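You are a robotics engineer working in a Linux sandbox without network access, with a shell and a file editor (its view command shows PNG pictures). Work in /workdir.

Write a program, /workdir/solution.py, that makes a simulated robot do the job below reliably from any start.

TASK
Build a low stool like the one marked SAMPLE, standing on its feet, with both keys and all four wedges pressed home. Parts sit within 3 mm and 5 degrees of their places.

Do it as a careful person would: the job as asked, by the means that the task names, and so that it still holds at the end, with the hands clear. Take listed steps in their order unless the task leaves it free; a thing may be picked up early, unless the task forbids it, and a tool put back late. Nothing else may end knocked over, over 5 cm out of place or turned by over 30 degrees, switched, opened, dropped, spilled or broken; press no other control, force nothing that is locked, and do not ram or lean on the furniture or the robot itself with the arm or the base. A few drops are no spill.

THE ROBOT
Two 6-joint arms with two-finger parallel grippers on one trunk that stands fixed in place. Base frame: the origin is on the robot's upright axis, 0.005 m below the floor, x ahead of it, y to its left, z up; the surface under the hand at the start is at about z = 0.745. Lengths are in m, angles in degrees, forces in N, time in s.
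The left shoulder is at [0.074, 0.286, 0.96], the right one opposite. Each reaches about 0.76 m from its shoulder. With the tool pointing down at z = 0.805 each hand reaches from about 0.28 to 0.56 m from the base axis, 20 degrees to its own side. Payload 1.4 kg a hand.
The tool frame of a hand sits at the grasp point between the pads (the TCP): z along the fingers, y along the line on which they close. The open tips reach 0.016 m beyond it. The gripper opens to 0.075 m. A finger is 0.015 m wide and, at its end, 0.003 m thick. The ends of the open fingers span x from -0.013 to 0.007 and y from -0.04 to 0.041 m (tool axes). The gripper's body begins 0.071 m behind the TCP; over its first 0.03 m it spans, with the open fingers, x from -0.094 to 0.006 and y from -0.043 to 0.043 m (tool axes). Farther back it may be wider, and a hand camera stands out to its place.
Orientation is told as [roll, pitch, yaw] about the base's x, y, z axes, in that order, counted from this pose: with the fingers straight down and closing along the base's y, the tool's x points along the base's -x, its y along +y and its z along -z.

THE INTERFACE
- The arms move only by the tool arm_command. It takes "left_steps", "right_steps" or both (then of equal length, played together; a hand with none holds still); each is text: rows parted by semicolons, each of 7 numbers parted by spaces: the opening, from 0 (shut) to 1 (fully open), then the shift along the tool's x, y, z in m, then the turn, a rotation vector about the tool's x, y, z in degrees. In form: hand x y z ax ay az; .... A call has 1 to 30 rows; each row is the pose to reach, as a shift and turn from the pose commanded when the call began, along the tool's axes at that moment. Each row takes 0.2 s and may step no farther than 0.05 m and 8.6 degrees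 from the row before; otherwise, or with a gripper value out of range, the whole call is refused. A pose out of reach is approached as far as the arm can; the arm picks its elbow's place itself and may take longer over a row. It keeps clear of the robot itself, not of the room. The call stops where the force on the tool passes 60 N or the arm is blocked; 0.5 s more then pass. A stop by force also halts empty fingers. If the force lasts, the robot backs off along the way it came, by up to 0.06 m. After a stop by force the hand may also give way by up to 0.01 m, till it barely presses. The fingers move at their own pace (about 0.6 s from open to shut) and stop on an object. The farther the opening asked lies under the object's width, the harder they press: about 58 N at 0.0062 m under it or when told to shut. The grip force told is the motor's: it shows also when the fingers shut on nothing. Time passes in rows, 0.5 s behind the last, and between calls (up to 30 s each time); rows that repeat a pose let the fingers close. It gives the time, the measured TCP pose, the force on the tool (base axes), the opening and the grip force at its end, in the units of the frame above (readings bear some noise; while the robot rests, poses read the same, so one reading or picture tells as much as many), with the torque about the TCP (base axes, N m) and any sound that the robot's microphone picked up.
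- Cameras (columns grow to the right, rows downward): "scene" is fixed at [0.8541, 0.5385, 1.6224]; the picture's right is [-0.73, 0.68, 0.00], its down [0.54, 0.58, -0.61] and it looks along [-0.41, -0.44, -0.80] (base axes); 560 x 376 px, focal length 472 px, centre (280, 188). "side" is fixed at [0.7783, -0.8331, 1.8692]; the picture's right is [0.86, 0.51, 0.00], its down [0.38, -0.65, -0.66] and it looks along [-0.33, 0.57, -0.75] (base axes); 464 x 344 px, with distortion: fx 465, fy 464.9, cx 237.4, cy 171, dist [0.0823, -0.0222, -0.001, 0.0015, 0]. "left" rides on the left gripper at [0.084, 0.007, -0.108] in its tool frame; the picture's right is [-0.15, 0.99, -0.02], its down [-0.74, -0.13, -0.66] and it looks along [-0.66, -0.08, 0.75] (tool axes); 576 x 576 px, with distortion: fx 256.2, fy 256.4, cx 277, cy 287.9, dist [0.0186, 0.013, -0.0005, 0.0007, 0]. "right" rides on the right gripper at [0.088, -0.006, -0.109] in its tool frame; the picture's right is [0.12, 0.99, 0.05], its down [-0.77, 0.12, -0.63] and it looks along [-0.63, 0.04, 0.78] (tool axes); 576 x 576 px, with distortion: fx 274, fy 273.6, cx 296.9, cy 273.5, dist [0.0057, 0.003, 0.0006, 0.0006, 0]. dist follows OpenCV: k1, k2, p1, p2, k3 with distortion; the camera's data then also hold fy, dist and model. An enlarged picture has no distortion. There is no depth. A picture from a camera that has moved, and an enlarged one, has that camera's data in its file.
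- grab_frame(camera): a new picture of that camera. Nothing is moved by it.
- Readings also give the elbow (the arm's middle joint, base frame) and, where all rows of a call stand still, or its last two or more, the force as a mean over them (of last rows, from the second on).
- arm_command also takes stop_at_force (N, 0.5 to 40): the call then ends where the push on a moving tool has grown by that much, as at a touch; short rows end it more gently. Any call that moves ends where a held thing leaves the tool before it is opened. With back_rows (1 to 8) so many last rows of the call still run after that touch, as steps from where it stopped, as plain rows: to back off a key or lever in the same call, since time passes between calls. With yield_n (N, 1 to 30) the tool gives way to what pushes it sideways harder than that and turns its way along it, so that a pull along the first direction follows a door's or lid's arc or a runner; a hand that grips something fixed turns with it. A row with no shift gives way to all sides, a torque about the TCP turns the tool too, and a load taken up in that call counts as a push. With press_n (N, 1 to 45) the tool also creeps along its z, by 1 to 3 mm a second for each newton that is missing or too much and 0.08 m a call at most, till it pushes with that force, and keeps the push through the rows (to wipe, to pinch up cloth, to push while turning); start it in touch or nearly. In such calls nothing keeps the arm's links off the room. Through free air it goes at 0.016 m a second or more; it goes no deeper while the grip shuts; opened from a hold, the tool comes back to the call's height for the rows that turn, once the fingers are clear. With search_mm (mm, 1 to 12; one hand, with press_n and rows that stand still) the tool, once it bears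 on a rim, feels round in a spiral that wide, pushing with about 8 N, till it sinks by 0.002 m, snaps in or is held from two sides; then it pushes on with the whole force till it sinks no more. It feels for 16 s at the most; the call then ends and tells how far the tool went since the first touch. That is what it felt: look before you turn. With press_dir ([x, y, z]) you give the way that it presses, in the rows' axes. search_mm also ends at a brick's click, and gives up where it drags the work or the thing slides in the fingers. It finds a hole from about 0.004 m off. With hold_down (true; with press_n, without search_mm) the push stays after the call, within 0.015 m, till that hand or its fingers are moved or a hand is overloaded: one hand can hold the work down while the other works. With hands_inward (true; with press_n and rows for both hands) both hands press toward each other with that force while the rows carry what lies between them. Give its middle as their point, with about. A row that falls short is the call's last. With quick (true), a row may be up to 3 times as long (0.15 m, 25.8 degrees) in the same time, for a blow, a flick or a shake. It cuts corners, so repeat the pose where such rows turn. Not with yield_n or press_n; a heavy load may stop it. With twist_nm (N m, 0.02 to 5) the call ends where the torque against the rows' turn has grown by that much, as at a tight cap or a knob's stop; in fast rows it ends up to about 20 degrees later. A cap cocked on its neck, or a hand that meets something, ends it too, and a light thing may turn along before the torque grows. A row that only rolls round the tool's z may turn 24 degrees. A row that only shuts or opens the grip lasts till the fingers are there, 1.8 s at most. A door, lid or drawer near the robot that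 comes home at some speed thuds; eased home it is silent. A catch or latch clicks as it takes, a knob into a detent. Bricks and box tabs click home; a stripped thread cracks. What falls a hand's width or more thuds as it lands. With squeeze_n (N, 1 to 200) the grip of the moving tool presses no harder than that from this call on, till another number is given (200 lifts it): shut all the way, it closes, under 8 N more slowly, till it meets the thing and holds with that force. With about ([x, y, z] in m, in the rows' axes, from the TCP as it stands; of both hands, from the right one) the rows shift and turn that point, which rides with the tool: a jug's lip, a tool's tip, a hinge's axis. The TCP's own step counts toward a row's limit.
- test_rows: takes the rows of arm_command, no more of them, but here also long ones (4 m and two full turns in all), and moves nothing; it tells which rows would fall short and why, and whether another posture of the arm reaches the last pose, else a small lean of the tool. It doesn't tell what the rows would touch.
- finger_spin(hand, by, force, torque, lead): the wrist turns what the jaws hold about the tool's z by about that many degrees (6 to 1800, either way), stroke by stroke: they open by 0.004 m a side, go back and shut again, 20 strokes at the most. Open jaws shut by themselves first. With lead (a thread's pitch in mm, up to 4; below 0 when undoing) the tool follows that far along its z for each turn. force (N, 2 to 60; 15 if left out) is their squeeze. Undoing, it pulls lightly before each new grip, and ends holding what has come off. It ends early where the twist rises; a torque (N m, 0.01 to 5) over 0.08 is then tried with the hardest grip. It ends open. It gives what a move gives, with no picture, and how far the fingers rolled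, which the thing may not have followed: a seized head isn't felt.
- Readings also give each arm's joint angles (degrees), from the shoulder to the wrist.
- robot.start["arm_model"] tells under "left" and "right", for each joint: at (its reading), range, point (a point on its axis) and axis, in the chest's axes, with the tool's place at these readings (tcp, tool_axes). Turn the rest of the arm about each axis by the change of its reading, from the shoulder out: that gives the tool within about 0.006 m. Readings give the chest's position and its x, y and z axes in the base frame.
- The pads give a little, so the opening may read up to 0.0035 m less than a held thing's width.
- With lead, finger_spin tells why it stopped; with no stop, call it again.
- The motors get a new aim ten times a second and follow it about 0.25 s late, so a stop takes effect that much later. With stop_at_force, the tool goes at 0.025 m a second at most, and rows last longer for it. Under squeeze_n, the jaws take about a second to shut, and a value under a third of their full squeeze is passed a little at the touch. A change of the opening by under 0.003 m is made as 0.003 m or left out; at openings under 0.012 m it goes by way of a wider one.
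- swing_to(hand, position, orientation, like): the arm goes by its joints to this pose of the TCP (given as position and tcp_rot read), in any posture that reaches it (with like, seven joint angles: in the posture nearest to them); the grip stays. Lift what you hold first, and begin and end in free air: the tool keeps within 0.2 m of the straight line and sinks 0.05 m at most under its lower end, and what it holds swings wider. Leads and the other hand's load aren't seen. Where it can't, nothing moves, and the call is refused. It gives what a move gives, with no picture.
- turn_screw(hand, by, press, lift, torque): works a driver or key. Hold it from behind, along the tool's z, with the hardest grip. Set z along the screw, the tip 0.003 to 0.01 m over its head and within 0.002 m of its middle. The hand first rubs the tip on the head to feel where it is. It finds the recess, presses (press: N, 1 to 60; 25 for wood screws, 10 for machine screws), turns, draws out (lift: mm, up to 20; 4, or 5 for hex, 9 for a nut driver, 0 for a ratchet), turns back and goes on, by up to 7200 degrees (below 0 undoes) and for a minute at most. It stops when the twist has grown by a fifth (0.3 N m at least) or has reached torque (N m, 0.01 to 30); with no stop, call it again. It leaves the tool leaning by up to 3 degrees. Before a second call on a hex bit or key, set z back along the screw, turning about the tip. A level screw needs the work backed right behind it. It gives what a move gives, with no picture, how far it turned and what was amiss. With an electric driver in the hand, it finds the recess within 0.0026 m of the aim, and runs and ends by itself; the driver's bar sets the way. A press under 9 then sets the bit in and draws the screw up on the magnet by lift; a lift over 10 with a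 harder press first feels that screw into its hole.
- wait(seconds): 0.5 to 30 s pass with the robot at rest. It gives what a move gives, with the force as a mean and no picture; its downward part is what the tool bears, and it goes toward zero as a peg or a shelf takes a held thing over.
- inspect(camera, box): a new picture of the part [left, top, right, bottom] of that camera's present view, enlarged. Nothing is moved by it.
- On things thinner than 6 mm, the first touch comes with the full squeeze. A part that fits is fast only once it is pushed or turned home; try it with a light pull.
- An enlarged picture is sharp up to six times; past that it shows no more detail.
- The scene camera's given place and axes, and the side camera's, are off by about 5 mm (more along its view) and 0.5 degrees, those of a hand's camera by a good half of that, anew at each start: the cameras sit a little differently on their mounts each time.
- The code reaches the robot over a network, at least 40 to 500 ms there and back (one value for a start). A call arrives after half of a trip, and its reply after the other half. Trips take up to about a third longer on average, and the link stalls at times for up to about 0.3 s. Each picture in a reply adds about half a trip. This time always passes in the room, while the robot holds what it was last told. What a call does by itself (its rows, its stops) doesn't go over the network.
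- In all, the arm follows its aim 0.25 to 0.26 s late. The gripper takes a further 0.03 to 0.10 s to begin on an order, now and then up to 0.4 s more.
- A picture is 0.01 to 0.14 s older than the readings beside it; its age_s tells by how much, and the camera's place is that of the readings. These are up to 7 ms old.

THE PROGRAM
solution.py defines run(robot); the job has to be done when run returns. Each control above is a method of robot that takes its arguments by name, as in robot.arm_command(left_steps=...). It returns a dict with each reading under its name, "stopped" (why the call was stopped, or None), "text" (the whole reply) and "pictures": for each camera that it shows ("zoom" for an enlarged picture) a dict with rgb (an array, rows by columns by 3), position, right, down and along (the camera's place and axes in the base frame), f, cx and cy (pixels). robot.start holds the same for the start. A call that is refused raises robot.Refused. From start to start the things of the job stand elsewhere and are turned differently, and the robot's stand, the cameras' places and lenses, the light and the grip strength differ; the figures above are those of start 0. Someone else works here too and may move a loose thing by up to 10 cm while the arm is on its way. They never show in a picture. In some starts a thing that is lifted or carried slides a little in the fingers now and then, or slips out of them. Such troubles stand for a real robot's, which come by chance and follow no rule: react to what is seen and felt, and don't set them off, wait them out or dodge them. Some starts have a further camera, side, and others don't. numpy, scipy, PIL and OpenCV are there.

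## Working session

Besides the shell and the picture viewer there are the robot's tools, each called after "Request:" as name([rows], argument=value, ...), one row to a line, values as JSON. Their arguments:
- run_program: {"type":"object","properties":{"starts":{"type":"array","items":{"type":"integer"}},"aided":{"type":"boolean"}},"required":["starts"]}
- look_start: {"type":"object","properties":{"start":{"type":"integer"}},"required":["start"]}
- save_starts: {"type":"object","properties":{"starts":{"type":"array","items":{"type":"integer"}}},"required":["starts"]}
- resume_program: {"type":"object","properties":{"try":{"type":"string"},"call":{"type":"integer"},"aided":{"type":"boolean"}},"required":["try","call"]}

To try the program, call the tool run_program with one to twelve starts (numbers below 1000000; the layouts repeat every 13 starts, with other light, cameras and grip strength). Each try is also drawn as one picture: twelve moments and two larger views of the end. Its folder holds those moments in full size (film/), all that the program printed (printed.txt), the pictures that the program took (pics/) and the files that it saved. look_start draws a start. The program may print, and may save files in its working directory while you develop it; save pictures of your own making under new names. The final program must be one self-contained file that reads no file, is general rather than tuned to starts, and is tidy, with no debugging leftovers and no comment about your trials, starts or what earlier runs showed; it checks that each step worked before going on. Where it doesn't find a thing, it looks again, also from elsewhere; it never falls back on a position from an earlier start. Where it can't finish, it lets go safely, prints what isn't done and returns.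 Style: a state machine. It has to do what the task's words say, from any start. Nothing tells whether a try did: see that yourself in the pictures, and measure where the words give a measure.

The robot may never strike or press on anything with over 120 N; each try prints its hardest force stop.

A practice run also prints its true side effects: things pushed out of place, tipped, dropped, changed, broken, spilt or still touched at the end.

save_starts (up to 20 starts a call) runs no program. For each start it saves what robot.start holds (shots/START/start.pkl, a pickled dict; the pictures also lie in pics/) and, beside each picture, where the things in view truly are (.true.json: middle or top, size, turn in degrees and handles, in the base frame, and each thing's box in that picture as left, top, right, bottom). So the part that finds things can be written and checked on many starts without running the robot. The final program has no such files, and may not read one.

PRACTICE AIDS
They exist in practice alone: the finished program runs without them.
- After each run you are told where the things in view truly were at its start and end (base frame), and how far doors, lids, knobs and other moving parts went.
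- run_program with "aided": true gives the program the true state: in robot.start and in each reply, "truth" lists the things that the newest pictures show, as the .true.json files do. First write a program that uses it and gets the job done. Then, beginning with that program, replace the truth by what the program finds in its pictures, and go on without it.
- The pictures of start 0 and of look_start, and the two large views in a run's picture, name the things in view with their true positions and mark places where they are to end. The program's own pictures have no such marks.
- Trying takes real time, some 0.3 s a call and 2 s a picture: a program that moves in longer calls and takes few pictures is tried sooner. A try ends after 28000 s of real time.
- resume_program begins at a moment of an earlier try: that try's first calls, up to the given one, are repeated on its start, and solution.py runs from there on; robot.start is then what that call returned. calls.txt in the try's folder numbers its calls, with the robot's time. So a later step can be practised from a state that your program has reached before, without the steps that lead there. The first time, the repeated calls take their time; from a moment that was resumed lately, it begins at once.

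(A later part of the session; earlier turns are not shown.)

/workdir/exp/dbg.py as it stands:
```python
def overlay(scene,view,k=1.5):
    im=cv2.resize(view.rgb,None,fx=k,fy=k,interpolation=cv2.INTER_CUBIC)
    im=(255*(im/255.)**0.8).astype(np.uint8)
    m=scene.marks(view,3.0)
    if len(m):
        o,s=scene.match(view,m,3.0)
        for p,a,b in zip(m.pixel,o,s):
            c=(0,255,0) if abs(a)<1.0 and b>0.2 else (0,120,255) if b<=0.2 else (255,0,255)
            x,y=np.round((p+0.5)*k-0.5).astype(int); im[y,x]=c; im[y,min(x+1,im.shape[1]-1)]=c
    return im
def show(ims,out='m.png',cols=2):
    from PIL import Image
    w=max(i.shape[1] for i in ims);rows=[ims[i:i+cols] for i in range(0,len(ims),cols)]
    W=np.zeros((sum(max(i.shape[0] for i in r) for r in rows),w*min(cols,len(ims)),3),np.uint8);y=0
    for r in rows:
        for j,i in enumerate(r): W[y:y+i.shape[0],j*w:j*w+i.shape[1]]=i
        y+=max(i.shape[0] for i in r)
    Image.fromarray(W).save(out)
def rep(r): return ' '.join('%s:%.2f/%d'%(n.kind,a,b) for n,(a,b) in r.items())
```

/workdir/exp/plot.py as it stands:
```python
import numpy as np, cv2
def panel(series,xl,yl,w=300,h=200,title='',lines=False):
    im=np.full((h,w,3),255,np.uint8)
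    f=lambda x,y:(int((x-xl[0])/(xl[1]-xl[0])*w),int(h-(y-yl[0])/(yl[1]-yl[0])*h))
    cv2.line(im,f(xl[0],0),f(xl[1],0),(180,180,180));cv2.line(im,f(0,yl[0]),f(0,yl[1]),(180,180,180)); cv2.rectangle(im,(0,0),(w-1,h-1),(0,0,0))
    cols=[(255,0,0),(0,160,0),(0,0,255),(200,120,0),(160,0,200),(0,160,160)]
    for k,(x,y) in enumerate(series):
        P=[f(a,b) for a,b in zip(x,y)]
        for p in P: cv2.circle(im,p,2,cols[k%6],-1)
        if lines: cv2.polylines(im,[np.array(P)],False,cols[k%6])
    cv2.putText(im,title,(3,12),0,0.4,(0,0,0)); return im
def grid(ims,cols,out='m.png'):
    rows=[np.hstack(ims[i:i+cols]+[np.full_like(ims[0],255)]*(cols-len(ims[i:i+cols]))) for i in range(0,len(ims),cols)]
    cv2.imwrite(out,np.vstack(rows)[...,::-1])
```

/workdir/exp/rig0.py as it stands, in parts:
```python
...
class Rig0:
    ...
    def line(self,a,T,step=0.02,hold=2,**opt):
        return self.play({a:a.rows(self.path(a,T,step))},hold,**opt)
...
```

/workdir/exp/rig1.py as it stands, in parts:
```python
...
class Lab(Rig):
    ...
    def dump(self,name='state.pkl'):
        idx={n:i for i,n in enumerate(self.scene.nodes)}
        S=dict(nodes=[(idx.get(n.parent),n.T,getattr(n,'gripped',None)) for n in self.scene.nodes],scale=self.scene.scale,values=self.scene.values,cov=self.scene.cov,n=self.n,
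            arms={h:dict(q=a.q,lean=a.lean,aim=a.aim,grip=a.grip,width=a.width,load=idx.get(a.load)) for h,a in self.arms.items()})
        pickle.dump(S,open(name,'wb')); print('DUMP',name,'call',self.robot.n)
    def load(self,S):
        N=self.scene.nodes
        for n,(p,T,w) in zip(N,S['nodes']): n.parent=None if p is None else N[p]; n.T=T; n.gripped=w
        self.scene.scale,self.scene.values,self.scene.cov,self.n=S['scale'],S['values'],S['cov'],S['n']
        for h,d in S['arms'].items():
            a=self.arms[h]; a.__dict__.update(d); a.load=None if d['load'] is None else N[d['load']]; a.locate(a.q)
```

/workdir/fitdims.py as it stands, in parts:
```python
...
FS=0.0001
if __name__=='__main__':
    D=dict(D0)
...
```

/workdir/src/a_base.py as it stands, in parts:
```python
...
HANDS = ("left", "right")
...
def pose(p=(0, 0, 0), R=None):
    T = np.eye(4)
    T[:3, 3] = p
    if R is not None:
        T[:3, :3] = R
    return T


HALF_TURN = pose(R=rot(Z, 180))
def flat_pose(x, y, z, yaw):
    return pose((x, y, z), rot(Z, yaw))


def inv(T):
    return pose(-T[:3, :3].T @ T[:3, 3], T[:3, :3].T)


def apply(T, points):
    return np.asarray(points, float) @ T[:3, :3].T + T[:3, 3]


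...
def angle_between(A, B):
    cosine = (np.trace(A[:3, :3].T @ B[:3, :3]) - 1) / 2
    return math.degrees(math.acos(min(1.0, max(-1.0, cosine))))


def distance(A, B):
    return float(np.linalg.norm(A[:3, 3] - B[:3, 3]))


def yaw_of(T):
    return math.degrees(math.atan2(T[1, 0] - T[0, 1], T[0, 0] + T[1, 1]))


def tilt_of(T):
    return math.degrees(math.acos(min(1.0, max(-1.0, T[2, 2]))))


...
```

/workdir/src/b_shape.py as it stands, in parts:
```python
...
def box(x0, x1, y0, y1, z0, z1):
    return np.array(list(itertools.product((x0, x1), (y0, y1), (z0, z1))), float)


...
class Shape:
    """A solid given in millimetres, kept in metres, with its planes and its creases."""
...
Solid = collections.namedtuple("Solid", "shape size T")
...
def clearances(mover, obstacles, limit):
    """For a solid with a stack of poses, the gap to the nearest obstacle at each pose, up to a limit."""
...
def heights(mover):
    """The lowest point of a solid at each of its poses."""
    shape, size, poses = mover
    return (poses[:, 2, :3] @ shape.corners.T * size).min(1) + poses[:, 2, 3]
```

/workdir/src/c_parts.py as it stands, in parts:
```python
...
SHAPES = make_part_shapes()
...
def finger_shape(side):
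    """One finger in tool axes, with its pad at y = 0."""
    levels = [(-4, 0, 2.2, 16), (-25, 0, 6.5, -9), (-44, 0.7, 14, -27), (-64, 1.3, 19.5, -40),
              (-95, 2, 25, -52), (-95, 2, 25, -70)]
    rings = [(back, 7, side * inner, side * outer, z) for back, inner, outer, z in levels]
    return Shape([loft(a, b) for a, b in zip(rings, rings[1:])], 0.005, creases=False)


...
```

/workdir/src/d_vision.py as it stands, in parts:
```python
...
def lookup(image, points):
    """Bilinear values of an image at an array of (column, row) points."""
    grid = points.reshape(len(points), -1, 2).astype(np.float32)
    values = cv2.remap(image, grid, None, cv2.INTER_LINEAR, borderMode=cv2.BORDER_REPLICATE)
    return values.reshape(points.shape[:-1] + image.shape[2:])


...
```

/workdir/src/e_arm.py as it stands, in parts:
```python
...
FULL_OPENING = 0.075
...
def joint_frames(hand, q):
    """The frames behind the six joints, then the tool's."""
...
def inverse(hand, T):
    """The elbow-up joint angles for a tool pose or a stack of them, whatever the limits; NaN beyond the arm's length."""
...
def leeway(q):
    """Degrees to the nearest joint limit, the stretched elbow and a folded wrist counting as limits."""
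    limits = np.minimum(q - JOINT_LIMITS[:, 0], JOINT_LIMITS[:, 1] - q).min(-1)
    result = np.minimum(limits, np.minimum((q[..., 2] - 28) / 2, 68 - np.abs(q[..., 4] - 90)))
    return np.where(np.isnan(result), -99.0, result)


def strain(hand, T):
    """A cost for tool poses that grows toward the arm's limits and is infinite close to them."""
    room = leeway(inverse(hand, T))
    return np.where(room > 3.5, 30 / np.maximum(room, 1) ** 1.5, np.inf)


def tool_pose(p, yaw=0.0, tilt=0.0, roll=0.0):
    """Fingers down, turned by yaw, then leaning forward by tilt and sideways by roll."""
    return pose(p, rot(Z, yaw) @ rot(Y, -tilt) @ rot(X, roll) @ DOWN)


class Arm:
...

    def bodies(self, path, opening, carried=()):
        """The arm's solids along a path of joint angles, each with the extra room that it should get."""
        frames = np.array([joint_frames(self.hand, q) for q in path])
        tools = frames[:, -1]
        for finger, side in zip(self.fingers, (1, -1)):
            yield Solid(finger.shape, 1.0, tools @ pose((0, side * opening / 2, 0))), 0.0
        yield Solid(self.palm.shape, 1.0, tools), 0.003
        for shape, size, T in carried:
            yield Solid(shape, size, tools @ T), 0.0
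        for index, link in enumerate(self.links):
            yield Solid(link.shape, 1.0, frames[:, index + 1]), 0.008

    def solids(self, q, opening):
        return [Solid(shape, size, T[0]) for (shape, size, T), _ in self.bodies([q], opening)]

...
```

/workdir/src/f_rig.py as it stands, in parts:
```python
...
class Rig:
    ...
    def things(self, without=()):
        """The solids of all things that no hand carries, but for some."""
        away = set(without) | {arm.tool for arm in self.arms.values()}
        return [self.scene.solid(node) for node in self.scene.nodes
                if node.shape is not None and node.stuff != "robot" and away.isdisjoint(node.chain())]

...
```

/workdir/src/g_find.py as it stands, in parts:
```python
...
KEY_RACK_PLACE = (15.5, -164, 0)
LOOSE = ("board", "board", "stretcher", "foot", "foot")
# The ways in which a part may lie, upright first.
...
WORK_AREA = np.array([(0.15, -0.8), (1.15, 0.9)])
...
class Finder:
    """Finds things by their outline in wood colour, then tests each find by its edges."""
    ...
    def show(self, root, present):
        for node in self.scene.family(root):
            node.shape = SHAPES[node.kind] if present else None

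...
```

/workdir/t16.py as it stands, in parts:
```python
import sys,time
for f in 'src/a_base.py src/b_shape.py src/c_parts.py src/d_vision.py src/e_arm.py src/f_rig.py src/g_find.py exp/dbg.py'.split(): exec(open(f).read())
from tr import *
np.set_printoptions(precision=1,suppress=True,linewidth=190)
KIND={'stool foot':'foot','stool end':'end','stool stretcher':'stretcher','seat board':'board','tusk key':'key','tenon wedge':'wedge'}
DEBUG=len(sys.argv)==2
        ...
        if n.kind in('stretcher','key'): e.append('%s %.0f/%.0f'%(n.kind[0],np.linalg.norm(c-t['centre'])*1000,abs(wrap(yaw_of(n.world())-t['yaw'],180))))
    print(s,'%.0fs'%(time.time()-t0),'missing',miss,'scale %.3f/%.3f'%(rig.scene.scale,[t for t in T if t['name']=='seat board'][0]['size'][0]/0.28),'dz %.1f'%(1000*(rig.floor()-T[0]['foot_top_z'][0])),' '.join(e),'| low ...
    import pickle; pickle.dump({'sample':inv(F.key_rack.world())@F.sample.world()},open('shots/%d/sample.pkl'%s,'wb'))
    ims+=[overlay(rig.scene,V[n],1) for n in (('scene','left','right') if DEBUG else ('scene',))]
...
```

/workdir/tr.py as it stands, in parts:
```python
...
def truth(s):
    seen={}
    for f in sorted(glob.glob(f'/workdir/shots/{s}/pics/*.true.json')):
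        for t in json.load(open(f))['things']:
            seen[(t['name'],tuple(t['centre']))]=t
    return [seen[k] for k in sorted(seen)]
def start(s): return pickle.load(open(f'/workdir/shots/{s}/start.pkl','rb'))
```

```bash
cd /workdir && python3 - <<'E'
s=open('src/e_arm.py').read()
a=s.index("    def bodies(self"); b=s.index("    def solids(self")
s=s[:a]+'''    def hand_bodies(self, tools, opening):
        """The hand's solids at a stack of tool poses, each with the extra room that it should get."""
        for finger, side in zip(self.fingers, (1, -1)):
            yield Solid(finger.shape, 1.0, tools @ pose((0, side * opening / 2, 0))), 0.0
        yield Solid(self.palm.shape, 1.0, tools), 0.003

    def bodies(self, path, opening, carried=()):
        """The same for the whole arm and its load along a path of joint angles."""
        frames = np.array([joint_frames(self.hand, q) for q in path])
        yield from self.hand_bodies(frames[:, -1], opening)
        for shape, size, T in carried:
            yield Solid(shape, size, frames[:, -1] @ T), 0.0
        for index, link in enumerate(self.links):
            yield Solid(link.shape, 1.0, frames[:, index + 1]), 0.008

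'''+s[b:]
open('src/e_arm.py','w').write(s)
E
git init -q . 2>/dev/null; cp src/g_plan.py exp/old_plan.py; rm src/g_plan.py
cat > src/h_plan.py <<'E'


# ----------------------------------------------------------------------------
# Choosing grasps, the building site and places to put parts aside
# ----------------------------------------------------------------------------

PAD = np.array([0.0015, 0.0, 0.010])
SPARE = 66  # how many millimetres the second end stands out before it is slid on
MOVE = 2.5  # the cost of putting a part down and taking it up again


def both_ways(*values):
    return sorted({sign * value for value in values for sign in (1, -1)})


# For each kind: the axis on which the fingers close, the width there, and the pads' places with their costs.
PINCHES = {
    "foot": [(0, 42, [((0, y, 7), (y / 45) ** 2) for y in both_ways(0, 20, 40, 60)])],
    "board": [(1, 56, [((x, 0, 7), (x / 45) ** 2) for x in both_ways(0, 25, 50, 75, 120)])],
    "stretcher": [(1, 24, [((x, 0, 20), (x / 60) ** 2) for x in both_ways(0, 25, 50, 70, 125)])],
    "end": [(0, 20, [((0, y, 90), (y / 45) ** 2) for y in both_ways(0, 25, 48)])],
    "key": [(1, 10, [((0, 0, 55), 0.0)]), (0, 16.5, [((0, 0, 57), 1.0)])],
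    "wedge": [(0, 19, [((0, 0, 28), 0.0)]), (1, 6.6, [((0, 0, 31), 6.0)])],
}
TILTS = (-30, -15, 0, 8, 16, 24, 32, 40, 46, 52)

Grasps = collections.namedtuple("Grasps", "T width cost")
Plan = collections.namedtuple("Plan", "arm grasp width opening way")


def lifted(T, height):
    """A pose, or a stack of them, raised by a height."""
    return pose(height * Z) @ T


def make_grasps(kind, scale):
    """Tool poses in an upright part's frame, with the widths between the pads and the costs."""
    found, finger = [], finger_shape(1)
    for axis, width, places in PINCHES[kind]:
        for (point, cost), side, tilt in itertools.product(places, (0, 180), TILTS):
            T = tool_pose(np.array(point) * scale / 1000, side + 90 * (axis == 0), tilt) @ pose(-PAD)
            rise = max(0.0025 - apply(T, finger.corners)[:, 2].min(), 0)
            found.append((lifted(T, rise), width * scale / 1000, cost + (tilt / 32) ** 2))
    return Grasps(*map(np.array, zip(*found)))


def make_pokes(kind, scale):
    """Tool poses in a key's or wedge's frame that put the shut fingertips on its head."""
    found = []
    for yaw, tilt, x in itertools.product((0, 90, 180, 270), TILTS, (0, -3, 3)):
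        tip = (0.0015 + 0.0055 * np.sign(tilt), 0, 0.016)
        T = tool_pose((x * scale / 1000, 0, SHAPES[kind].high[2] * scale), yaw, tilt) @ pose(np.negative(tip))
        found.append((T, 0.0, (x / 6) ** 2 + (tilt / 32) ** 2))
    return Grasps(*map(np.array, zip(*found)))


class Slot:
    """A place in the stool, in millimetres, with the offsets along which its part comes."""

    def __init__(self, kind, place, *offsets):
        self.kind, self.place, self.offsets, self.part = kind, np.array(place, float), np.array(offsets, float), None

    def home(self, scale):
        return pose(self.place * scale / 1000)

    def way(self, scale):
        return np.array([pose((self.place + offset) * scale / 1000) for offset in self.offsets])


def make_slots():
    """The stool's places in the order of building."""
    return ([Slot("foot", (-95, 0, 0), (0, 0, 40), (0, 0, 0)),
             Slot("foot", (95, 0, 0), (SPARE, 0, 40), (SPARE, 0, 0)),
             Slot("end", (-95, 0, 24), (0, 0, 35), (0, 0, 0)),
             Slot("stretcher", (0, 0, 56), (SPARE + 6, 0, 10), (0, 0, 0)),
             Slot("end", (95, 0, 24), (SPARE, 0, 35), (SPARE, 0, 0), (0, 0, 0))]
            + [Slot("key", (x, 0, 57), (0, 0, 46), (0, 0, 27)) for x in (-112, 112)]
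            + [Slot("board", (0, y, 134), (0, 0, 32), (0, 0, 0)) for y in (-34, 34)]
            + [Slot("wedge", (x, y, 138), (0, 0, 24), (0, 0, 0)) for x in (-95, 95) for y in (-34, 34)])


def either_way(way):
    """A way and its twin with the part turned by half a turn."""
    return np.array([way, way @ HALF_TURN])


def flat_poses(x, y, z, yaw):
    poses = np.tile(np.eye(4), (len(x), 1, 1))
    poses[:, :3, :3] = Rotation.from_rotvec(np.outer(yaw, Z), degrees=True).as_matrix()
    poses[:, 0, 3], poses[:, 1, 3], poses[:, 2, 3] = x, y, z
    return poses


def patch(low, high):
    """Points that cover a rectangle on the bench."""
    x, y = np.meshgrid(*(np.linspace(a, b, int((b - a) / 0.015) + 2) for a, b in zip(low[:2], high[:2])))
    return np.column_stack([x.ravel(), y.ravel(), np.zeros(x.size)])


def plan_gaps(points, poses, solids):
    """For each pose, how far the points stay from some solids as seen from above."""
    cell, origin = 0.002, WORK_AREA[0] - 0.2
    grid = np.ones(((WORK_AREA[1] + 0.2 - origin) / cell).astype(int)[::-1], np.uint8)
    for shape, size, T in solids:
        corners = (apply(T, shape.corners * size)[:, :2] - origin) / cell
        cv2.fillConvexPoly(grid, cv2.convexHull(corners.round().astype(np.int32)), 0)
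    moved = points @ poses[:, :2, :3].transpose(0, 2, 1) + poses[:, None, :2, 3]
    return lookup(cv2.distanceTransform(grid, cv2.DIST_L2, 5), (moved - origin) / cell).min(1) * cell


class Planner:
    def __init__(self, rig, parts, edge):
        self.rig, self.scene, self.parts, self.edge = rig, rig.scene, parts, edge
        self.slots = make_slots()
        racked = np.mean([part.world()[:3, 3] for part in parts if part.kind not in LOOSE], axis=0)
        self.holder, self.builder = (rig.arms[hand] for hand in (HANDS if racked[1] < 0 else HANDS[::-1]))
        across = [apply(inv(edge) @ T, shape.corners * size)[:, 0] for shape, size, T in rig.things()]
        self.span = np.concatenate(across).min() - 0.03, np.concatenate(across).max() + 0.08
        self.site = None
        self._grasps = {}

    def grasps(self, kind):
        key = kind, round(self.scene.scale, 3)
        if key not in self._grasps:
            self._grasps[key] = make_grasps(*key)
        return self._grasps[key]

    def solid(self, kind, T):
        return Solid(SHAPES[kind], self.scene.scale, T)

    def arms_for(self, kind):
        return [self.builder, self.holder] if kind in ("foot", "board") else [self.builder]

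    # -- grasps --------------------------------------------------------------

    def opening_for(self, arm, start, grasp, width, obstacles):
        """How far to open the fingers to come down freely on a grasp, or None."""
        path = inverse(arm.hand, np.array([lifted(start @ grasp, h) for h in (0, 0.012, 0.025, 0.045)]))
        for slack in (0.02, 0.012):
            opening = min(width + slack, FULL_OPENING)
            if self.rig.room(arm, path, opening, obstacles, limit=0.003).min() > 0.002:
                return opening
        return None

    def choose(self, kind, start, ways, arms, at_start, at_goal, wary=(), grasps=None):
        """The easiest plan to take a part from a pose along one of some ways, or None.

        The hand stays clear of the obstacles at either end, and well clear of the wary ones."""
        grasps = grasps or self.grasps(kind)
        options = []
        for arm in arms:
            taking = grasps.cost + strain(arm.hand, np.array([start, lifted(start, 0.045)])[:, None] @ grasps.T).max(0)
            costs = taking + strain(arm.hand, ways[:, :, None] @ grasps.T).max(1)
            options += [(costs[w, g], arm, w, g) for w, g in zip(*np.nonzero(np.isfinite(costs)))]
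        openings = {}
        for _, arm, w, g in sorted(options, key=lambda option: option[0])[:150]:
            grasp, width = grasps.T[g], grasps.width[g]
            path = inverse(arm.hand, ways[w] @ grasp)
            if openings.get((arm, g), True) and self.rig.room(arm, path, width + 0.008, at_goal, limit=0.002).min() > 0.001:
                if (arm, g) not in openings:
                    openings[arm, g] = self.opening_for(arm, start, grasp, width, [*at_start, *wary, self.solid(kind, start)])
                if openings[arm, g] and self.apart(arm, path, width + 0.02, wary):
                    return Plan(arm, grasp, width, openings[arm, g], ways[w])
        return None

    def apart(self, arm, path, opening, solids):
        return not solids or all(clearances(body, solids, 0.02).min() > 0.012 for body, _ in arm.bodies(path, opening))

    def poke(self, kind, way, obstacles):
        """The easiest plan to press a key or wedge along a way with the shut fingertips, or None."""
        pokes = make_pokes(kind, self.scene.scale)
        options = [(cost, arm, T) for arm in self.rig.arms.values()
                   for cost, T in zip(pokes.cost + strain(arm.hand, way[:, None] @ pokes.T).max(0), pokes.T) if np.isfinite(cost)]
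        for _, arm, T in sorted(options, key=lambda option: option[0]):
            if self.rig.room(arm, inverse(arm.hand, way @ T), 0.0, obstacles, limit=0.003).min() > 0.0025:
                return Plan(arm, T, 0.0, 0.0, way)
        return None

    def hand_costs(self, arm, grasps, poses, obstacles, slack):
        """The costs of grasps, infinite where the hand alone would touch obstacles at one of a part's poses."""
        costs = grasps.cost.copy()
        for width in np.unique(grasps.width):
            own = np.flatnonzero(grasps.width == width)
            for body, extra in arm.hand_bodies((poses[:, None] @ grasps.T[own]).reshape(-1, 4, 4), width + slack):
                gaps = np.minimum(clearances(body, obstacles, 0.006), heights(body) - self.rig.floor()) - extra
                costs[own[gaps.reshape(len(poses), -1).min(0) < 0.0015]] = np.inf
        return costs

    def taking_costs(self, arm, kind, start, obstacles):
        grasps, poses = self.grasps(kind), np.array([start, lifted(start, 0.02), lifted(start, 0.045)])
        return (self.hand_costs(arm, grasps, poses, obstacles + [self.solid(kind, start)], 0.012)
                + strain(arm.hand, poses[::2, None] @ grasps.T).max(0))

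    def twins(self, kind):
        """For each grasp, the one that it becomes when the part is turned by half a turn."""
        T = self.grasps(kind).T
        return np.abs((HALF_TURN @ T)[:, None] - T).sum((2, 3)).argmin(1)

    # -- the stages of the job, as they should come --------------------------

    def built(self, slot, site):
        """The solids of the stool just before a slot is filled."""
        return [self.solid(other.kind, site @ other.home(self.scene.scale)) for other in self.slots[:self.slots.index(slot)]]

    def waiting(self, slot, layout, part=None):
        """The solids around the stool just before a slot is filled, with the parts lying as a layout tells."""
        kinds = {other.kind for other in self.slots[self.slots.index(slot):]}
        return self.rig.things(self.parts) + [self.solid(other.kind, T) for other, T in layout.items()
                                              if other.kind in kinds and other is not part]

    def hold(self, end, obstacles):
        return self.choose("end", end, np.array([[end]]), [self.holder], obstacles, obstacles)

    def delivery(self, part, start, slot, layout):
        """A plan that would take a part from a pose into a slot when its turn comes, or None."""
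        scale = self.scene.scale
        obstacles = self.waiting(slot, layout, part) + self.built(slot, self.site)
        way = self.site @ slot.way(scale)
        wary = self.holding if slot in self.slots[3:5] else []
        return self.choose(part.kind, start, either_way(way), self.arms_for(part.kind), obstacles, obstacles, wary)

    # -- the site ------------------------------------------------------------

    def zone(self):
        """The rectangle, in the stool's frame, that building needs."""
        return np.array([(-141, -82, 0), (95 + SPARE + 45, 82, 100)]) * self.scene.scale / 1000

    def on_bench(self, points, poses):
        """For each pose, how far the points lie within the bench's known part."""
        local = inv(self.edge) @ poses
        x, y = np.moveaxis(points @ local[:, :2, :3].transpose(0, 2, 1) + local[:, None, :2, 3], 2, 0)
        return np.minimum.reduce([y, x - self.span[0], self.span[1] - x]).min(1)

    def sites(self, layout):
        """Poses for the stool, the easiest first, judged by the arms' reach."""
        scale, floor = self.scene.scale, self.rig.floor()
        x, y, yaw = (axis.ravel() for axis in np.meshgrid(np.arange(0.2, 0.65, 0.015), np.arange(-0.25, 0.26, 0.02), np.arange(0, 360, 10)))
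        sites = flat_poses(x, y, floor, yaw)
        feet = np.vstack([patch(*np.array([(x - 21, -82), (x + 21, 82)]) * scale / 1000) for x in (-95, 95 + SPARE)])
        fixed = self.rig.things([part for part in self.parts if part.kind in LOOSE])
        room = np.minimum(self.on_bench(feet, sites) + 0.015, plan_gaps(patch(*self.zone()), sites, fixed))
        sites, costs = sites[room > 0.02], 0.08 / room[room > 0.02]

        def reach(arm, tools, own):
            """At each site, the least cost among some sequences of tool poses."""
            usable = np.flatnonzero(np.isfinite(own))
            totals = [(own[usable] + strain(arm.hand, part[:, None, None] @ tools[:, usable]).max(1)).min(1, initial=np.inf)
                      for part in np.array_split(sites, len(sites) // 300 + 1)]
            return np.concatenate(totals)

        origin = pose(floor * Z)
        for slot in sorted(self.slots, key=lambda slot: -slot.place[2]):
            grasps, way = self.grasps(slot.kind), slot.way(scale)
            tools, kin = way[[0, -1], None] @ grasps.T, [part for part in layout if part.kind == slot.kind]
            options = []
            for arm in self.arms_for(slot.kind):
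                placing = self.hand_costs(arm, grasps, origin @ way, self.built(slot, origin), 0.008)
                if slot.kind == "stretcher":
                    placing[grasps.T[:, 0, 3] < 0.04] = np.inf
                taking = np.array([self.taking_costs(arm, slot.kind, layout[part], self.waiting(slot, layout, part)) for part in kin])
                taking = np.minimum(taking, taking[:, self.twins(slot.kind)]) - np.where(np.isfinite(placing), grasps.cost, 0)
                if slot.kind in LOOSE:
                    options.append(reach(arm, tools, placing + np.minimum(taking.min(0), MOVE)))
                else:
                    options.append(reach(arm, tools, placing + taking.max(0)))
            costs = costs + np.min(options, axis=0)
            if slot is self.slots[2]:
                costs += reach(self.holder, np.array([lifted(way[-1], 0.045), way[-1]])[:, None] @ grasps.T, grasps.cost)
            if slot.kind == "key":
                pokes, way = make_pokes("key", scale), np.array([lifted(slot.home(scale), h) for h in (0.045, 0)])
                own = self.hand_costs(self.builder, pokes, origin @ way, self.built(slot, origin), 0.0)
                costs += np.min([reach(arm, way[:, None] @ pokes.T, own) for arm in self.rig.arms.values()], axis=0)
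            sites, costs = sites[np.isfinite(costs)], costs[np.isfinite(costs)]
            if not len(sites):
                return []
        for part, T in layout.items():
            if part.kind in ("board", "stretcher"):
                costs += MOVE * (plan_gaps(patch(*self.zone()), sites, [self.solid(part.kind, T)]) < 0.02)
        if DEBUG: print('sites',len(sites),np.sort(costs)[:5])
        return sites[np.argsort(costs)]

    def choose_site(self):
        """Settle on the easiest site at which the whole job can be played through."""
        layout = {part: part.world() for part in self.parts}
        tried = []
        for site in self.sites(layout):
            if len(tried) < 40 and all(distance(site, T) > 0.025 or angle_between(site, T) > 15 for T in tried):
                tried.append(site)
                self.site = site
                if self.rehearse(dict(layout)):
                    return site
        return None

    def rehearse(self, layout):
        scale, racked = self.scene.scale, {part: T for part, T in layout.items() if part.kind not in LOOSE}
        end = self.site @ self.slots[2].home(scale)
        hold = self.hold(end, self.waiting(self.slots[2], racked))
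        if hold is None:
            return False
        self.holding = self.holder.solids(inverse(self.holder.hand, end @ hold.grasp), hold.width)
        for slot in self.slots:
            kin = [part for part in racked if part.kind == slot.kind]
            if kin:
                part = next((part for part in kin if self.delivery(part, racked[part], slot, racked)), None)
                if DEBUG and not part: print('  no delivery',slot.kind,slot.place)
                if part is None:
                    return False
                del racked[part]
        placed = {}
        for _ in range(12):
            if len(placed) == 2 and not self.unready(layout):
                return True
            move = self.next_move(layout, placed)
            if move is None:
                if DEBUG: print('  stuck',[p.kind for p in self.unready(layout)],len(placed))
                return False
            part, slot, plan = move
            layout[part] = plan.way[-1]
            if DEBUG: print('  move',part.kind,plan.arm.hand,'slot' if slot else 'aside',plan.way[-1][:2,3].round(2),round(yaw_of(plan.way[-1])),'tilt',round(180-tilt_of(plan.grasp)),'at',apply(plan.grasp,PAD)*1000); self.log.append((part,plan.way[-1]))
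            if slot:
                placed[part] = slot
        return False

    # -- readying the loose parts --------------------------------------------

    def zone_solid(self):
        return Solid(Shape([box(*(self.zone().T.ravel() * 1000))], creases=False), 1.0, self.site)

    def goals(self, kind):
        return [slot for slot in self.slots if slot.kind == kind and slot.part is None]

    def is_ready(self, part, T, layout):
        """Whether a board or stretcher lying at a pose is off the site and can later be taken from there."""
        outline = patch(SHAPES[part.kind].low * self.scene.scale, SHAPES[part.kind].high * self.scene.scale)
        return (plan_gaps(outline, T[None], [self.zone_solid()])[0] > 0.012
                and all(self.delivery(part, T, slot, layout) for slot in self.goals(part.kind)))

    def unready(self, layout):
        return [part for part, T in layout.items() if part.kind in ("board", "stretcher") and not self.is_ready(part, T, layout)]

    def next_move(self, layout, placed):
        """The next (part, slot or None, plan) that clears the site or sets a foot on it; None if there is none."""
        for part in sorted(self.unready(layout), key=lambda part: part.kind != "stretcher"):
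            plan = self.aside(part, layout, self.goals(part.kind))
            if plan:
                return part, None, plan
        feet = [part for part in layout if part.kind == "foot" and part not in placed]
        slots = [slot for slot in self.slots[:2] if slot not in placed.values()]
        for slot, part in itertools.product(slots, feet):
            way, others = self.site @ slot.way(self.scene.scale), self.waiting(self.slots[0], layout, part)
            if clearances(self.solid("foot", way[-1:]), others, 0.01)[0] > 0.008:
                plan = self.choose("foot", layout[part], either_way(way), self.arms_for("foot"), others, others)
                if plan:
                    return part, slot, plan
        for part in feet:
            plan = self.aside(part, layout, slots)
            if plan:
                return part, None, plan
        return None

    def aside(self, part, layout, slots):
        """A plan that puts a part where it can later be taken to its slot, or a step nearer to that."""
        scale, kind, random = self.scene.scale, part.kind, np.random.default_rng(2)
        grasps, arms = self.grasps(kind), [self.builder, self.holder]
        others = self.waiting(self.slots[0], layout, part)
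        outline = patch(SHAPES[kind].low * scale, SHAPES[kind].high * scale)
        x, y, yaw = random.uniform((0.2, -0.75, 0), (0.7, 0.75, 360), (12000, 3)).T
        spots = flat_poses(x, y, self.rig.floor(), yaw)
        room = np.minimum(plan_gaps(outline, spots, others), self.on_bench(outline, spots) + 0.015)
        spots, room = spots[room > 0.018][:2500], room[room > 0.018][:2500]
        off_site = plan_gaps(outline, spots, [self.zone_solid()])
        crowding = 0.05 / np.minimum(room, 0.08)
        lying = [grasps.cost + strain(arm.hand, lifted(spots, 0.045)[:, None] @ grasps.T) for arm in arms]
        bring = np.min([(costs + self.taking_costs(arm, kind, layout[part], others)).min(1) for arm, costs in zip(arms, lying)], axis=0)
        onward = []
        for slot in slots:
            way, options = self.site @ slot.way(scale), []
            for arm in self.arms_for(kind):
                placing = self.hand_costs(arm, grasps, way, self.built(slot, self.site) + self.holding * (kind == "stretcher"), 0.008)
                options.append((lying[arms.index(arm)] + placing + strain(arm.hand, way[:, None] @ grasps.T).max(0)).min(1))
            onward.append(np.min(options, axis=0))
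        if kind == "foot":
            direct = np.min(onward, axis=0) + crowding
        else:
            direct = np.where(off_site > 0.022, np.max(onward, axis=0) + crowding + 0.05 / np.maximum(off_site, 0.01), np.inf)
        by_relay = crowding + np.min([(costs + (costs + direct[:, None]).min(0)).min(1) for costs in lying], axis=0)
        for final, costs in ((True, bring + direct), (False, bring + by_relay)):
            for index in np.argsort(costs)[:25]:
                spot = spots[index]
                if np.isfinite(costs[index]) and (kind == "foot" or not final or self.is_ready(part, spot, layout)):
                    plan = self.choose(kind, layout[part], np.array([[lifted(spot, 0.04), spot]]), arms, others, others)
                    if plan:
                        return plan
        return None
E
cat > t17.py <<'E'
import sys,time,pickle
for f in 'src/a_base.py src/b_shape.py src/c_parts.py src/d_vision.py src/e_arm.py src/f_rig.py src/g_find.py src/h_plan.py exp/dbg.py exp/plot.py'.split(): exec(open(f).read())
from tr import *
np.set_printoptions(precision=2,suppress=True,linewidth=190)
KIND={'stool foot':'foot','stool end':'end','stool stretcher':'stretcher','seat board':'board','tusk key':'key','tenon wedge':'wedge'}
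DEBUG=True
class R: pass
def world(s):
    r=R(); r.start=start(s); T=truth(s); rig=Rig(r); sc=rig.scene
    b=[t for t in T if t['name']=='seat board'][0]; sc.scale=b['size'][0]/0.28; rig.bench.T=pose((0,0,b['foot_top_z'][0]))
    F=Finder(rig)
    g=lambda n:np.array([t['centre'] for t in T if t['name']==n])
    w=g('tenon wedge');d=w[np.argmin(w[:,1])]-w[np.argmax(w[:,1])]; yaw=math.degrees(math.atan2(d[1],d[0]))
    F.end_rack.T=flat_pose(*g('stool end').mean(0)[:2],0,yaw); F.key_rack.T=flat_pose(*w.mean(0)[:2],0,yaw)@pose((0,0.0275*sc.scale,0))
    F.sample.T=F.key_rack.T@pickle.load(open('shots/%d/sample.pkl'%(s+13*(s==4)),'rb'))['sample']
    left=list(T)
    for n in F.parts[:5]:
        t=[t for t in left if KIND[t['name']]==n.kind][0]; left.remove(t); n.T=flat_pose(*t['centre'][:2],0,t['yaw'])
    for n in [F.sample,F.end_rack,F.key_rack]+F.parts: F.show(n,True)
    return rig,F,Planner(rig,F.parts,F.key_rack.world()@pose((0,-0.0275*sc.scale-0.07,0)))
def draw(rig,P,s):
    k=330; im=np.full((int(1.0*k),int(1.5*k),3),255,np.uint8); f=lambda x,y:(int((0.8-y)*k),int((1.1-x)*k))
    def poly(S,c,t=1): cv2.polylines(im,[cv2.convexHull(np.array([f(*p[:2]) for p in apply(S.T,S.shape.corners*S.size)]))],True,c,t)
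    for h in (0.3,-0.3): cv2.circle(im,f(0.06,h),int(0.6*k),(200,200,200))
    for S in rig.things(): poly(S,(0,0,0))
    cv2.line(im,f(*apply(P.edge,(P.span[0],0,0))[:2]),f(*apply(P.edge,(P.span[1],0,0))[:2]),(100,100,100))
    if P.site is not None:
        poly(P.zone_solid(),(255,150,150))
        for S in P.built(P.slots[5],P.site): poly(S,(255,0,0))
        for p,T in P.log: poly(P.solid(p.kind,T),(0,160,0) if p.kind!='foot' else (0,0,255))
    cv2.putText(im,str(s),(3,15),0,0.5,(0,0,0)); cv2.rectangle(im,(0,0),im.shape[1::-1],(0,0,0)); return im
if __name__=='__main__':
  ims=[]
  for s in map(int,sys.argv[2:]):
    rig,F,P=world(s); t0=time.time(); print('START',s)
    old=P.rehearse
    def reh(l): P.log=[]; print(' site',P.site[:2,3],round(yaw_of(P.site)),'%.0fs'%(time.time()-t0)); return old(l)
    P.rehearse=reh
    S=P.choose_site(); print(' ->',S is not None,'%.0fs'%(time.time()-t0))
    if S is not None:
        lay={p:p.world() for p in P.parts}; lay.update(dict(P.log)); out=[]
        for sl in P.slots[2:]:
            part,pl=next((p,pl) for p in lay if p.kind==sl.kind for pl in [P.delivery(p,lay[p],sl,lay)] if pl); del lay[part]
            out.append('%s%s:%s%d/%d@%d'%(sl.kind[0],pl.arm.hand[0].upper(),'xy'[int(abs(pl.grasp[1,1])>0.5)],round(math.degrees(math.asin(-pl.grasp[2,0]))),leeway(inverse(pl.arm.hand,pl.way@pl.grasp)).min(),np.linalg.norm(apply(pl.grasp,PAD)[:2])*1000))
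        print('   ',' '.join(out))
    ims.append(draw(rig,P,s))
  pickle.dump(ims,open(sys.argv[1],'wb'))
E
export OMP_NUM_THREADS=1 OPENBLAS_NUM_THREADS=1; python3 t17.py a.pkl 0 2
```

```text
START 0
sites 675 [18.16 18.42 18.44 18.55 18.63]
 site [ 0.38 -0.05] -80 6s
  move stretcher right aside [ 0.36 -0.54] 178 tilt 8 at [ 0.    0.   19.78]
  move board right aside [ 0.56 -0.17] -89 tilt 0 at [0.  0.  8.5]
  move foot left slot [0.36 0.04] -80 tilt 8 at [0.   0.   9.21]
  move foot right slot [ 0.41 -0.21] 100 tilt 40 at [ 0.   59.34 10.63]
 -> True 9s
    eR:x16/20@0 sR:y32/35@24 eR:x8/32@0 kR:y16/16@0 kR:y0/22@0 bL:y16/18@0 bR:y-15/13@0 wR:x8/12@0 wR:y24/12@0 wR:x0/15@0 wR:x0/5@0
START 2
 -> False 2s
```

```bash
cd /workdir && sed -i 's/^            if not len(sites):$/            if DEBUG>1: print("   ",slot.kind,slot.place,len(sites))\n            if not len(sites):/' src/h_plan.py && export OMP_NUM_THREADS=1 OPENBLAS_NUM_THREADS=1; python3 t17.py a.pkl 0 1 2 3 4 5 6 > o1.txt & python3 t17.py b.pkl 7 8 9 10 11 12 > o2.txt; wait; cat o1.txt o2.txt | cut -c1-200; cat > t18.py <<'E'
import pickle,numpy as np,cv2
exec(open('exp/plot.py').read()); grid(pickle.load(open('a.pkl','rb'))+pickle.load(open('b.pkl','rb')),3)
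E
python3 t18.py
```

```text
START 0
sites 675 [18.16 18.42 18.44 18.55 18.63]
 site [ 0.38 -0.05] -80 5s
  move stretcher right aside [ 0.36 -0.54] 178 tilt 8 at [ 0.    0.   19.78]
  move board right aside [ 0.56 -0.17] -89 tilt 0 at [0.  0.  8.5]
  move foot left slot [0.36 0.04] -80 tilt 8 at [0.   0.   9.21]
  move foot right slot [ 0.41 -0.21] 100 tilt 40 at [ 0.   59.34 10.63]
 -> True 8s
    eR:x16/20@0 sR:y32/35@24 eR:x8/32@0 kR:y16/16@0 kR:y0/22@0 bL:y16/18@0 bR:y-15/13@0 wR:x8/12@0 wR:y24/12@0 wR:x0/15@0 wR:x0/5@0
START 1
sites 377 [21.66 21.83 21.89 22.01 22.03]
 site [ 0.44 -0.07] -80 5s
  move stretcher right aside [ 0.31 -0.29] -95 tilt 8 at [ 0.    0.   18.86]
  move foot right slot [0.42 0.02] 100 tilt 32 at [ 0.   18.86 10.5 ]
  move foot left aside [ 0.4  -0.14] 19 tilt 32 at [ 0.   18.86 10.5 ]
  move foot right slot [ 0.47 -0.22] -80 tilt 8 at [0.   0.   9.21]
 -> True 7s
    eR:x24/23@0 sR:y-15/24@47 eR:x24/36@0 kR:y24/15@0 kR:y0/21@0 bL:y24/13@0 bL:y32/15@23 wR:x16/18@0 wR:x24/12@0 wR:x8/24@0 wR:x16/20@0
START 2
 -> False 2s
START 3
sites 161 [23.66 23.74 24.11 24.13 24.26]
 site [0.38 0.05] -60 4s
  no delivery wedge [ 95.  34. 138.]
 site [0.4  0.03] -40 4s
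  move stretcher right aside [ 0.53 -0.35] -178 tilt 16 at [23.85  0.   19.08]
  move foot left slot [0.33 0.09] 140 tilt 16 at [0.   0.   9.78]
  move foot left aside [ 0.41 -0.  ] -34 tilt 16 at [0.   0.   9.78]
  move foot right slot [ 0.51 -0.07] -40 tilt 16 at [0.   0.   9.78]
 -> True 7s
    eR:x16/20@0 sR:y16/5@66 eR:x24/19@0 kR:y8/11@0 kR:y24/11@0 bL:y8/18@0 bL:y8/18@0 wR:x16/23@0 wR:x16/6@0 wR:x8/10@0 wR:y-30/3@0
START 4
 -> False 2s
START 5
sites 636 [16.93 17.27 17.27 17.34 17.45]
 site [ 0.41 -0.07] -60 5s
  move stretcher right aside [ 0.4 -0.5] -8 tilt 8 at [ 0.    0.   18.86]
  move foot left slot [0.37 0.01] 120 tilt 16 at [0.   0.   9.78]
  move foot left aside [ 0.37 -0.13] -36 tilt 15 at [0.   0.   9.72]
  move foot right slot [ 0.49 -0.2 ] -60 tilt 8 at [0.   0.   9.21]
 -> True 8s
    eR:x16/27@0 sR:y24/10@47 eR:x16/26@0 kR:y8/19@0 kR:y8/20@0 bL:y24/18@0 bL:y24/14@0 wR:x8/22@0 wR:x16/17@0 wR:x8/24@0 wR:x8/10@0
START 6
sites 521 [15.82 15.92 16.23 16.25 16.29]
 site [ 0.38 -0.19] -50 5s
  move stretcher right aside [ 0.31 -0.61] -14 tilt 8 at [ 0.    0.   19.28]
  move foot right slot [ 0.32 -0.12] -50 tilt 15 at [0.   0.   9.72]
  move foot left aside [0.38 0.17] -4 tilt 0 at [0.  0.  8.5]
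  move foot right slot [ 0.48 -0.31] -50 tilt 24 at [  0.   -38.56  10.22]
 -> True 9s
    eR:x8/37@0 sR:y16/28@120 eR:x8/23@0 kR:y0/29@0 kR:y8/26@0 bR:y24/33@0 bL:y32/13@24 wR:x-15/6@0 wR:y0/20@0 wR:x8/25@0 wR:x8/19@0
START 7
sites 107 [29.1  29.26 29.62 29.74 29.77]
 site [ 0.44 -0.05] -70 4s
  move stretcher right aside [ 0.65 -0.51] -158 tilt 46 at [24.82  0.   19.86]
  move foot left slot [0.41 0.04] -70 tilt 8 at [0.   0.   9.21]
  move foot left aside [ 0.44 -0.14] 24 tilt 40 at [ 0.   19.86 10.63]
  move foot right slot [ 0.49 -0.2 ] 110 tilt 8 at [0.   0.   9.21]
 -> True 6s
    eR:x40/37@24 sR:y46/12@24 eR:x46/44@24 kR:y24/11@0 kR:y24/11@0 bL:y24/15@0 bL:y32/15@0 wR:x16/17@0 wR:x32/19@0 wR:x16/26@0 wR:x24/21@0
START 8
sites 71 [26.4  27.28 27.56 28.2  29.04]
 site [0.44 0.01] -80 4s
  move stretcher left aside [ 0.42 -0.03] -102 tilt 16 at [ 0.    0.   18.72]
  move stretcher right aside [ 0.59 -0.41] -160 tilt 24 at [23.4   0.   18.72]
  move foot left slot [0.42 0.1 ] 100 tilt 8 at [0.   0.   9.21]
  move foot left slot [ 0.47 -0.14] -80 tilt 46 at [  0.   -56.16  10.62]
 -> True 6s
    eR:x32/16@0 sR:y32/26@23 eR:x32/37@0 kR:y40/14@0 kR:y0/16@0 bL:y16/19@0 bL:y32/23@23 wR:x32/18@0 wR:x40/14@0 wR:x8/19@0 wR:x24/21@0
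START 9
sites 74 [26.34 27.17 27.23 27.46 28.32]
 site [ 0.44 -0.01] -80 4s
  move stretcher left aside [ 0.7  -0.06] 166 tilt 52 at [65.73  0.   18.78]
  move foot left slot [0.42 0.08] -80 tilt 16 at [0.   0.   9.78]
  move foot right slot [ 0.47 -0.16] -80 tilt 52 at [  0.   -18.78  10.53]
 -> True 5s
    eR:x32/20@0 sR:y52/16@23 eR:x32/39@0 kR:y32/11@0 kR:y0/18@0 bL:y16/16@0 bL:y24/12@0 wR:x24/15@0 wR:x32/10@0 wR:x8/21@0 wR:x16/15@0
START 10
sites 11 [32.62 35.63 36.11 38.31 40.02]
 site [0.41 0.07] -80 4s
  move board left aside [0.33 0.48] 95 tilt 0 at [0.  0.  8.5]
  move foot left slot [0.39 0.16] 100 tilt 16 at [0.   0.   9.78]
  move foot left slot [ 0.44 -0.08] 100 tilt 32 at [ 0.   18.78 10.5 ]
 -> True 4s
    eR:x40/12@0 sR:y46/24@23 eR:x32/34@0 kR:y46/14@0 kR:y32/24@0 bL:y8/22@0 bL:y16/20@0 wR:x40/13@0 wR:x52/15@0 wR:x16/22@0 wR:x24/17@0
START 11
sites 581 [21.38 21.54 21.67 21.68 21.72]
 site [ 0.41 -0.13] -90 7s
  move stretcher right aside [ 0.42 -0.61] 177 tilt 8 at [ 0.    0.   19.36]
  move foot right slot [ 0.41 -0.04] -90 tilt 32 at [ 0.   0.  10.5]
  move foot left aside [ 0.42 -0.22] -141 tilt 40 at [  0.   -19.36  10.63]
  move foot right slot [ 0.41 -0.29] -90 tilt 0 at [0.  0.  8.5]
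 -> True 9s
    eR:x16/25@0 sR:y32/32@24 eR:x16/39@0 kR:y8/16@0 kR:y0/25@0 bL:y32/14@0 bL:y40/12@24 wR:x8/17@0 wR:x16/15@0 wR:x8/26@0 wR:x8/21@0
START 12
sites 18 [32.06 38.16 40.44 41.55 41.96]
 site [0.46 0.03] -90 4s
  move stretcher right aside [ 0.61 -0.41] -172 tilt 24 at [24.2   0.   19.36]
  move foot left slot [0.46 0.12] 90 tilt 24 at [ 0.   19.36 10.22]
  move foot left slot [ 0.46 -0.13] -90 tilt 32 at [  0.   -19.36  10.5 ]
 -> True 5s
    eR:x40/13@24 sR:y32/25@24 eR:x24/30@0 kR:y46/13@0 kR:y24/24@0 bL:y16/19@0 bL:y32/15@0 wR:x40/10@0 wR:x52/11@0 wR:x8/17@0 wR:x24/18@0
```

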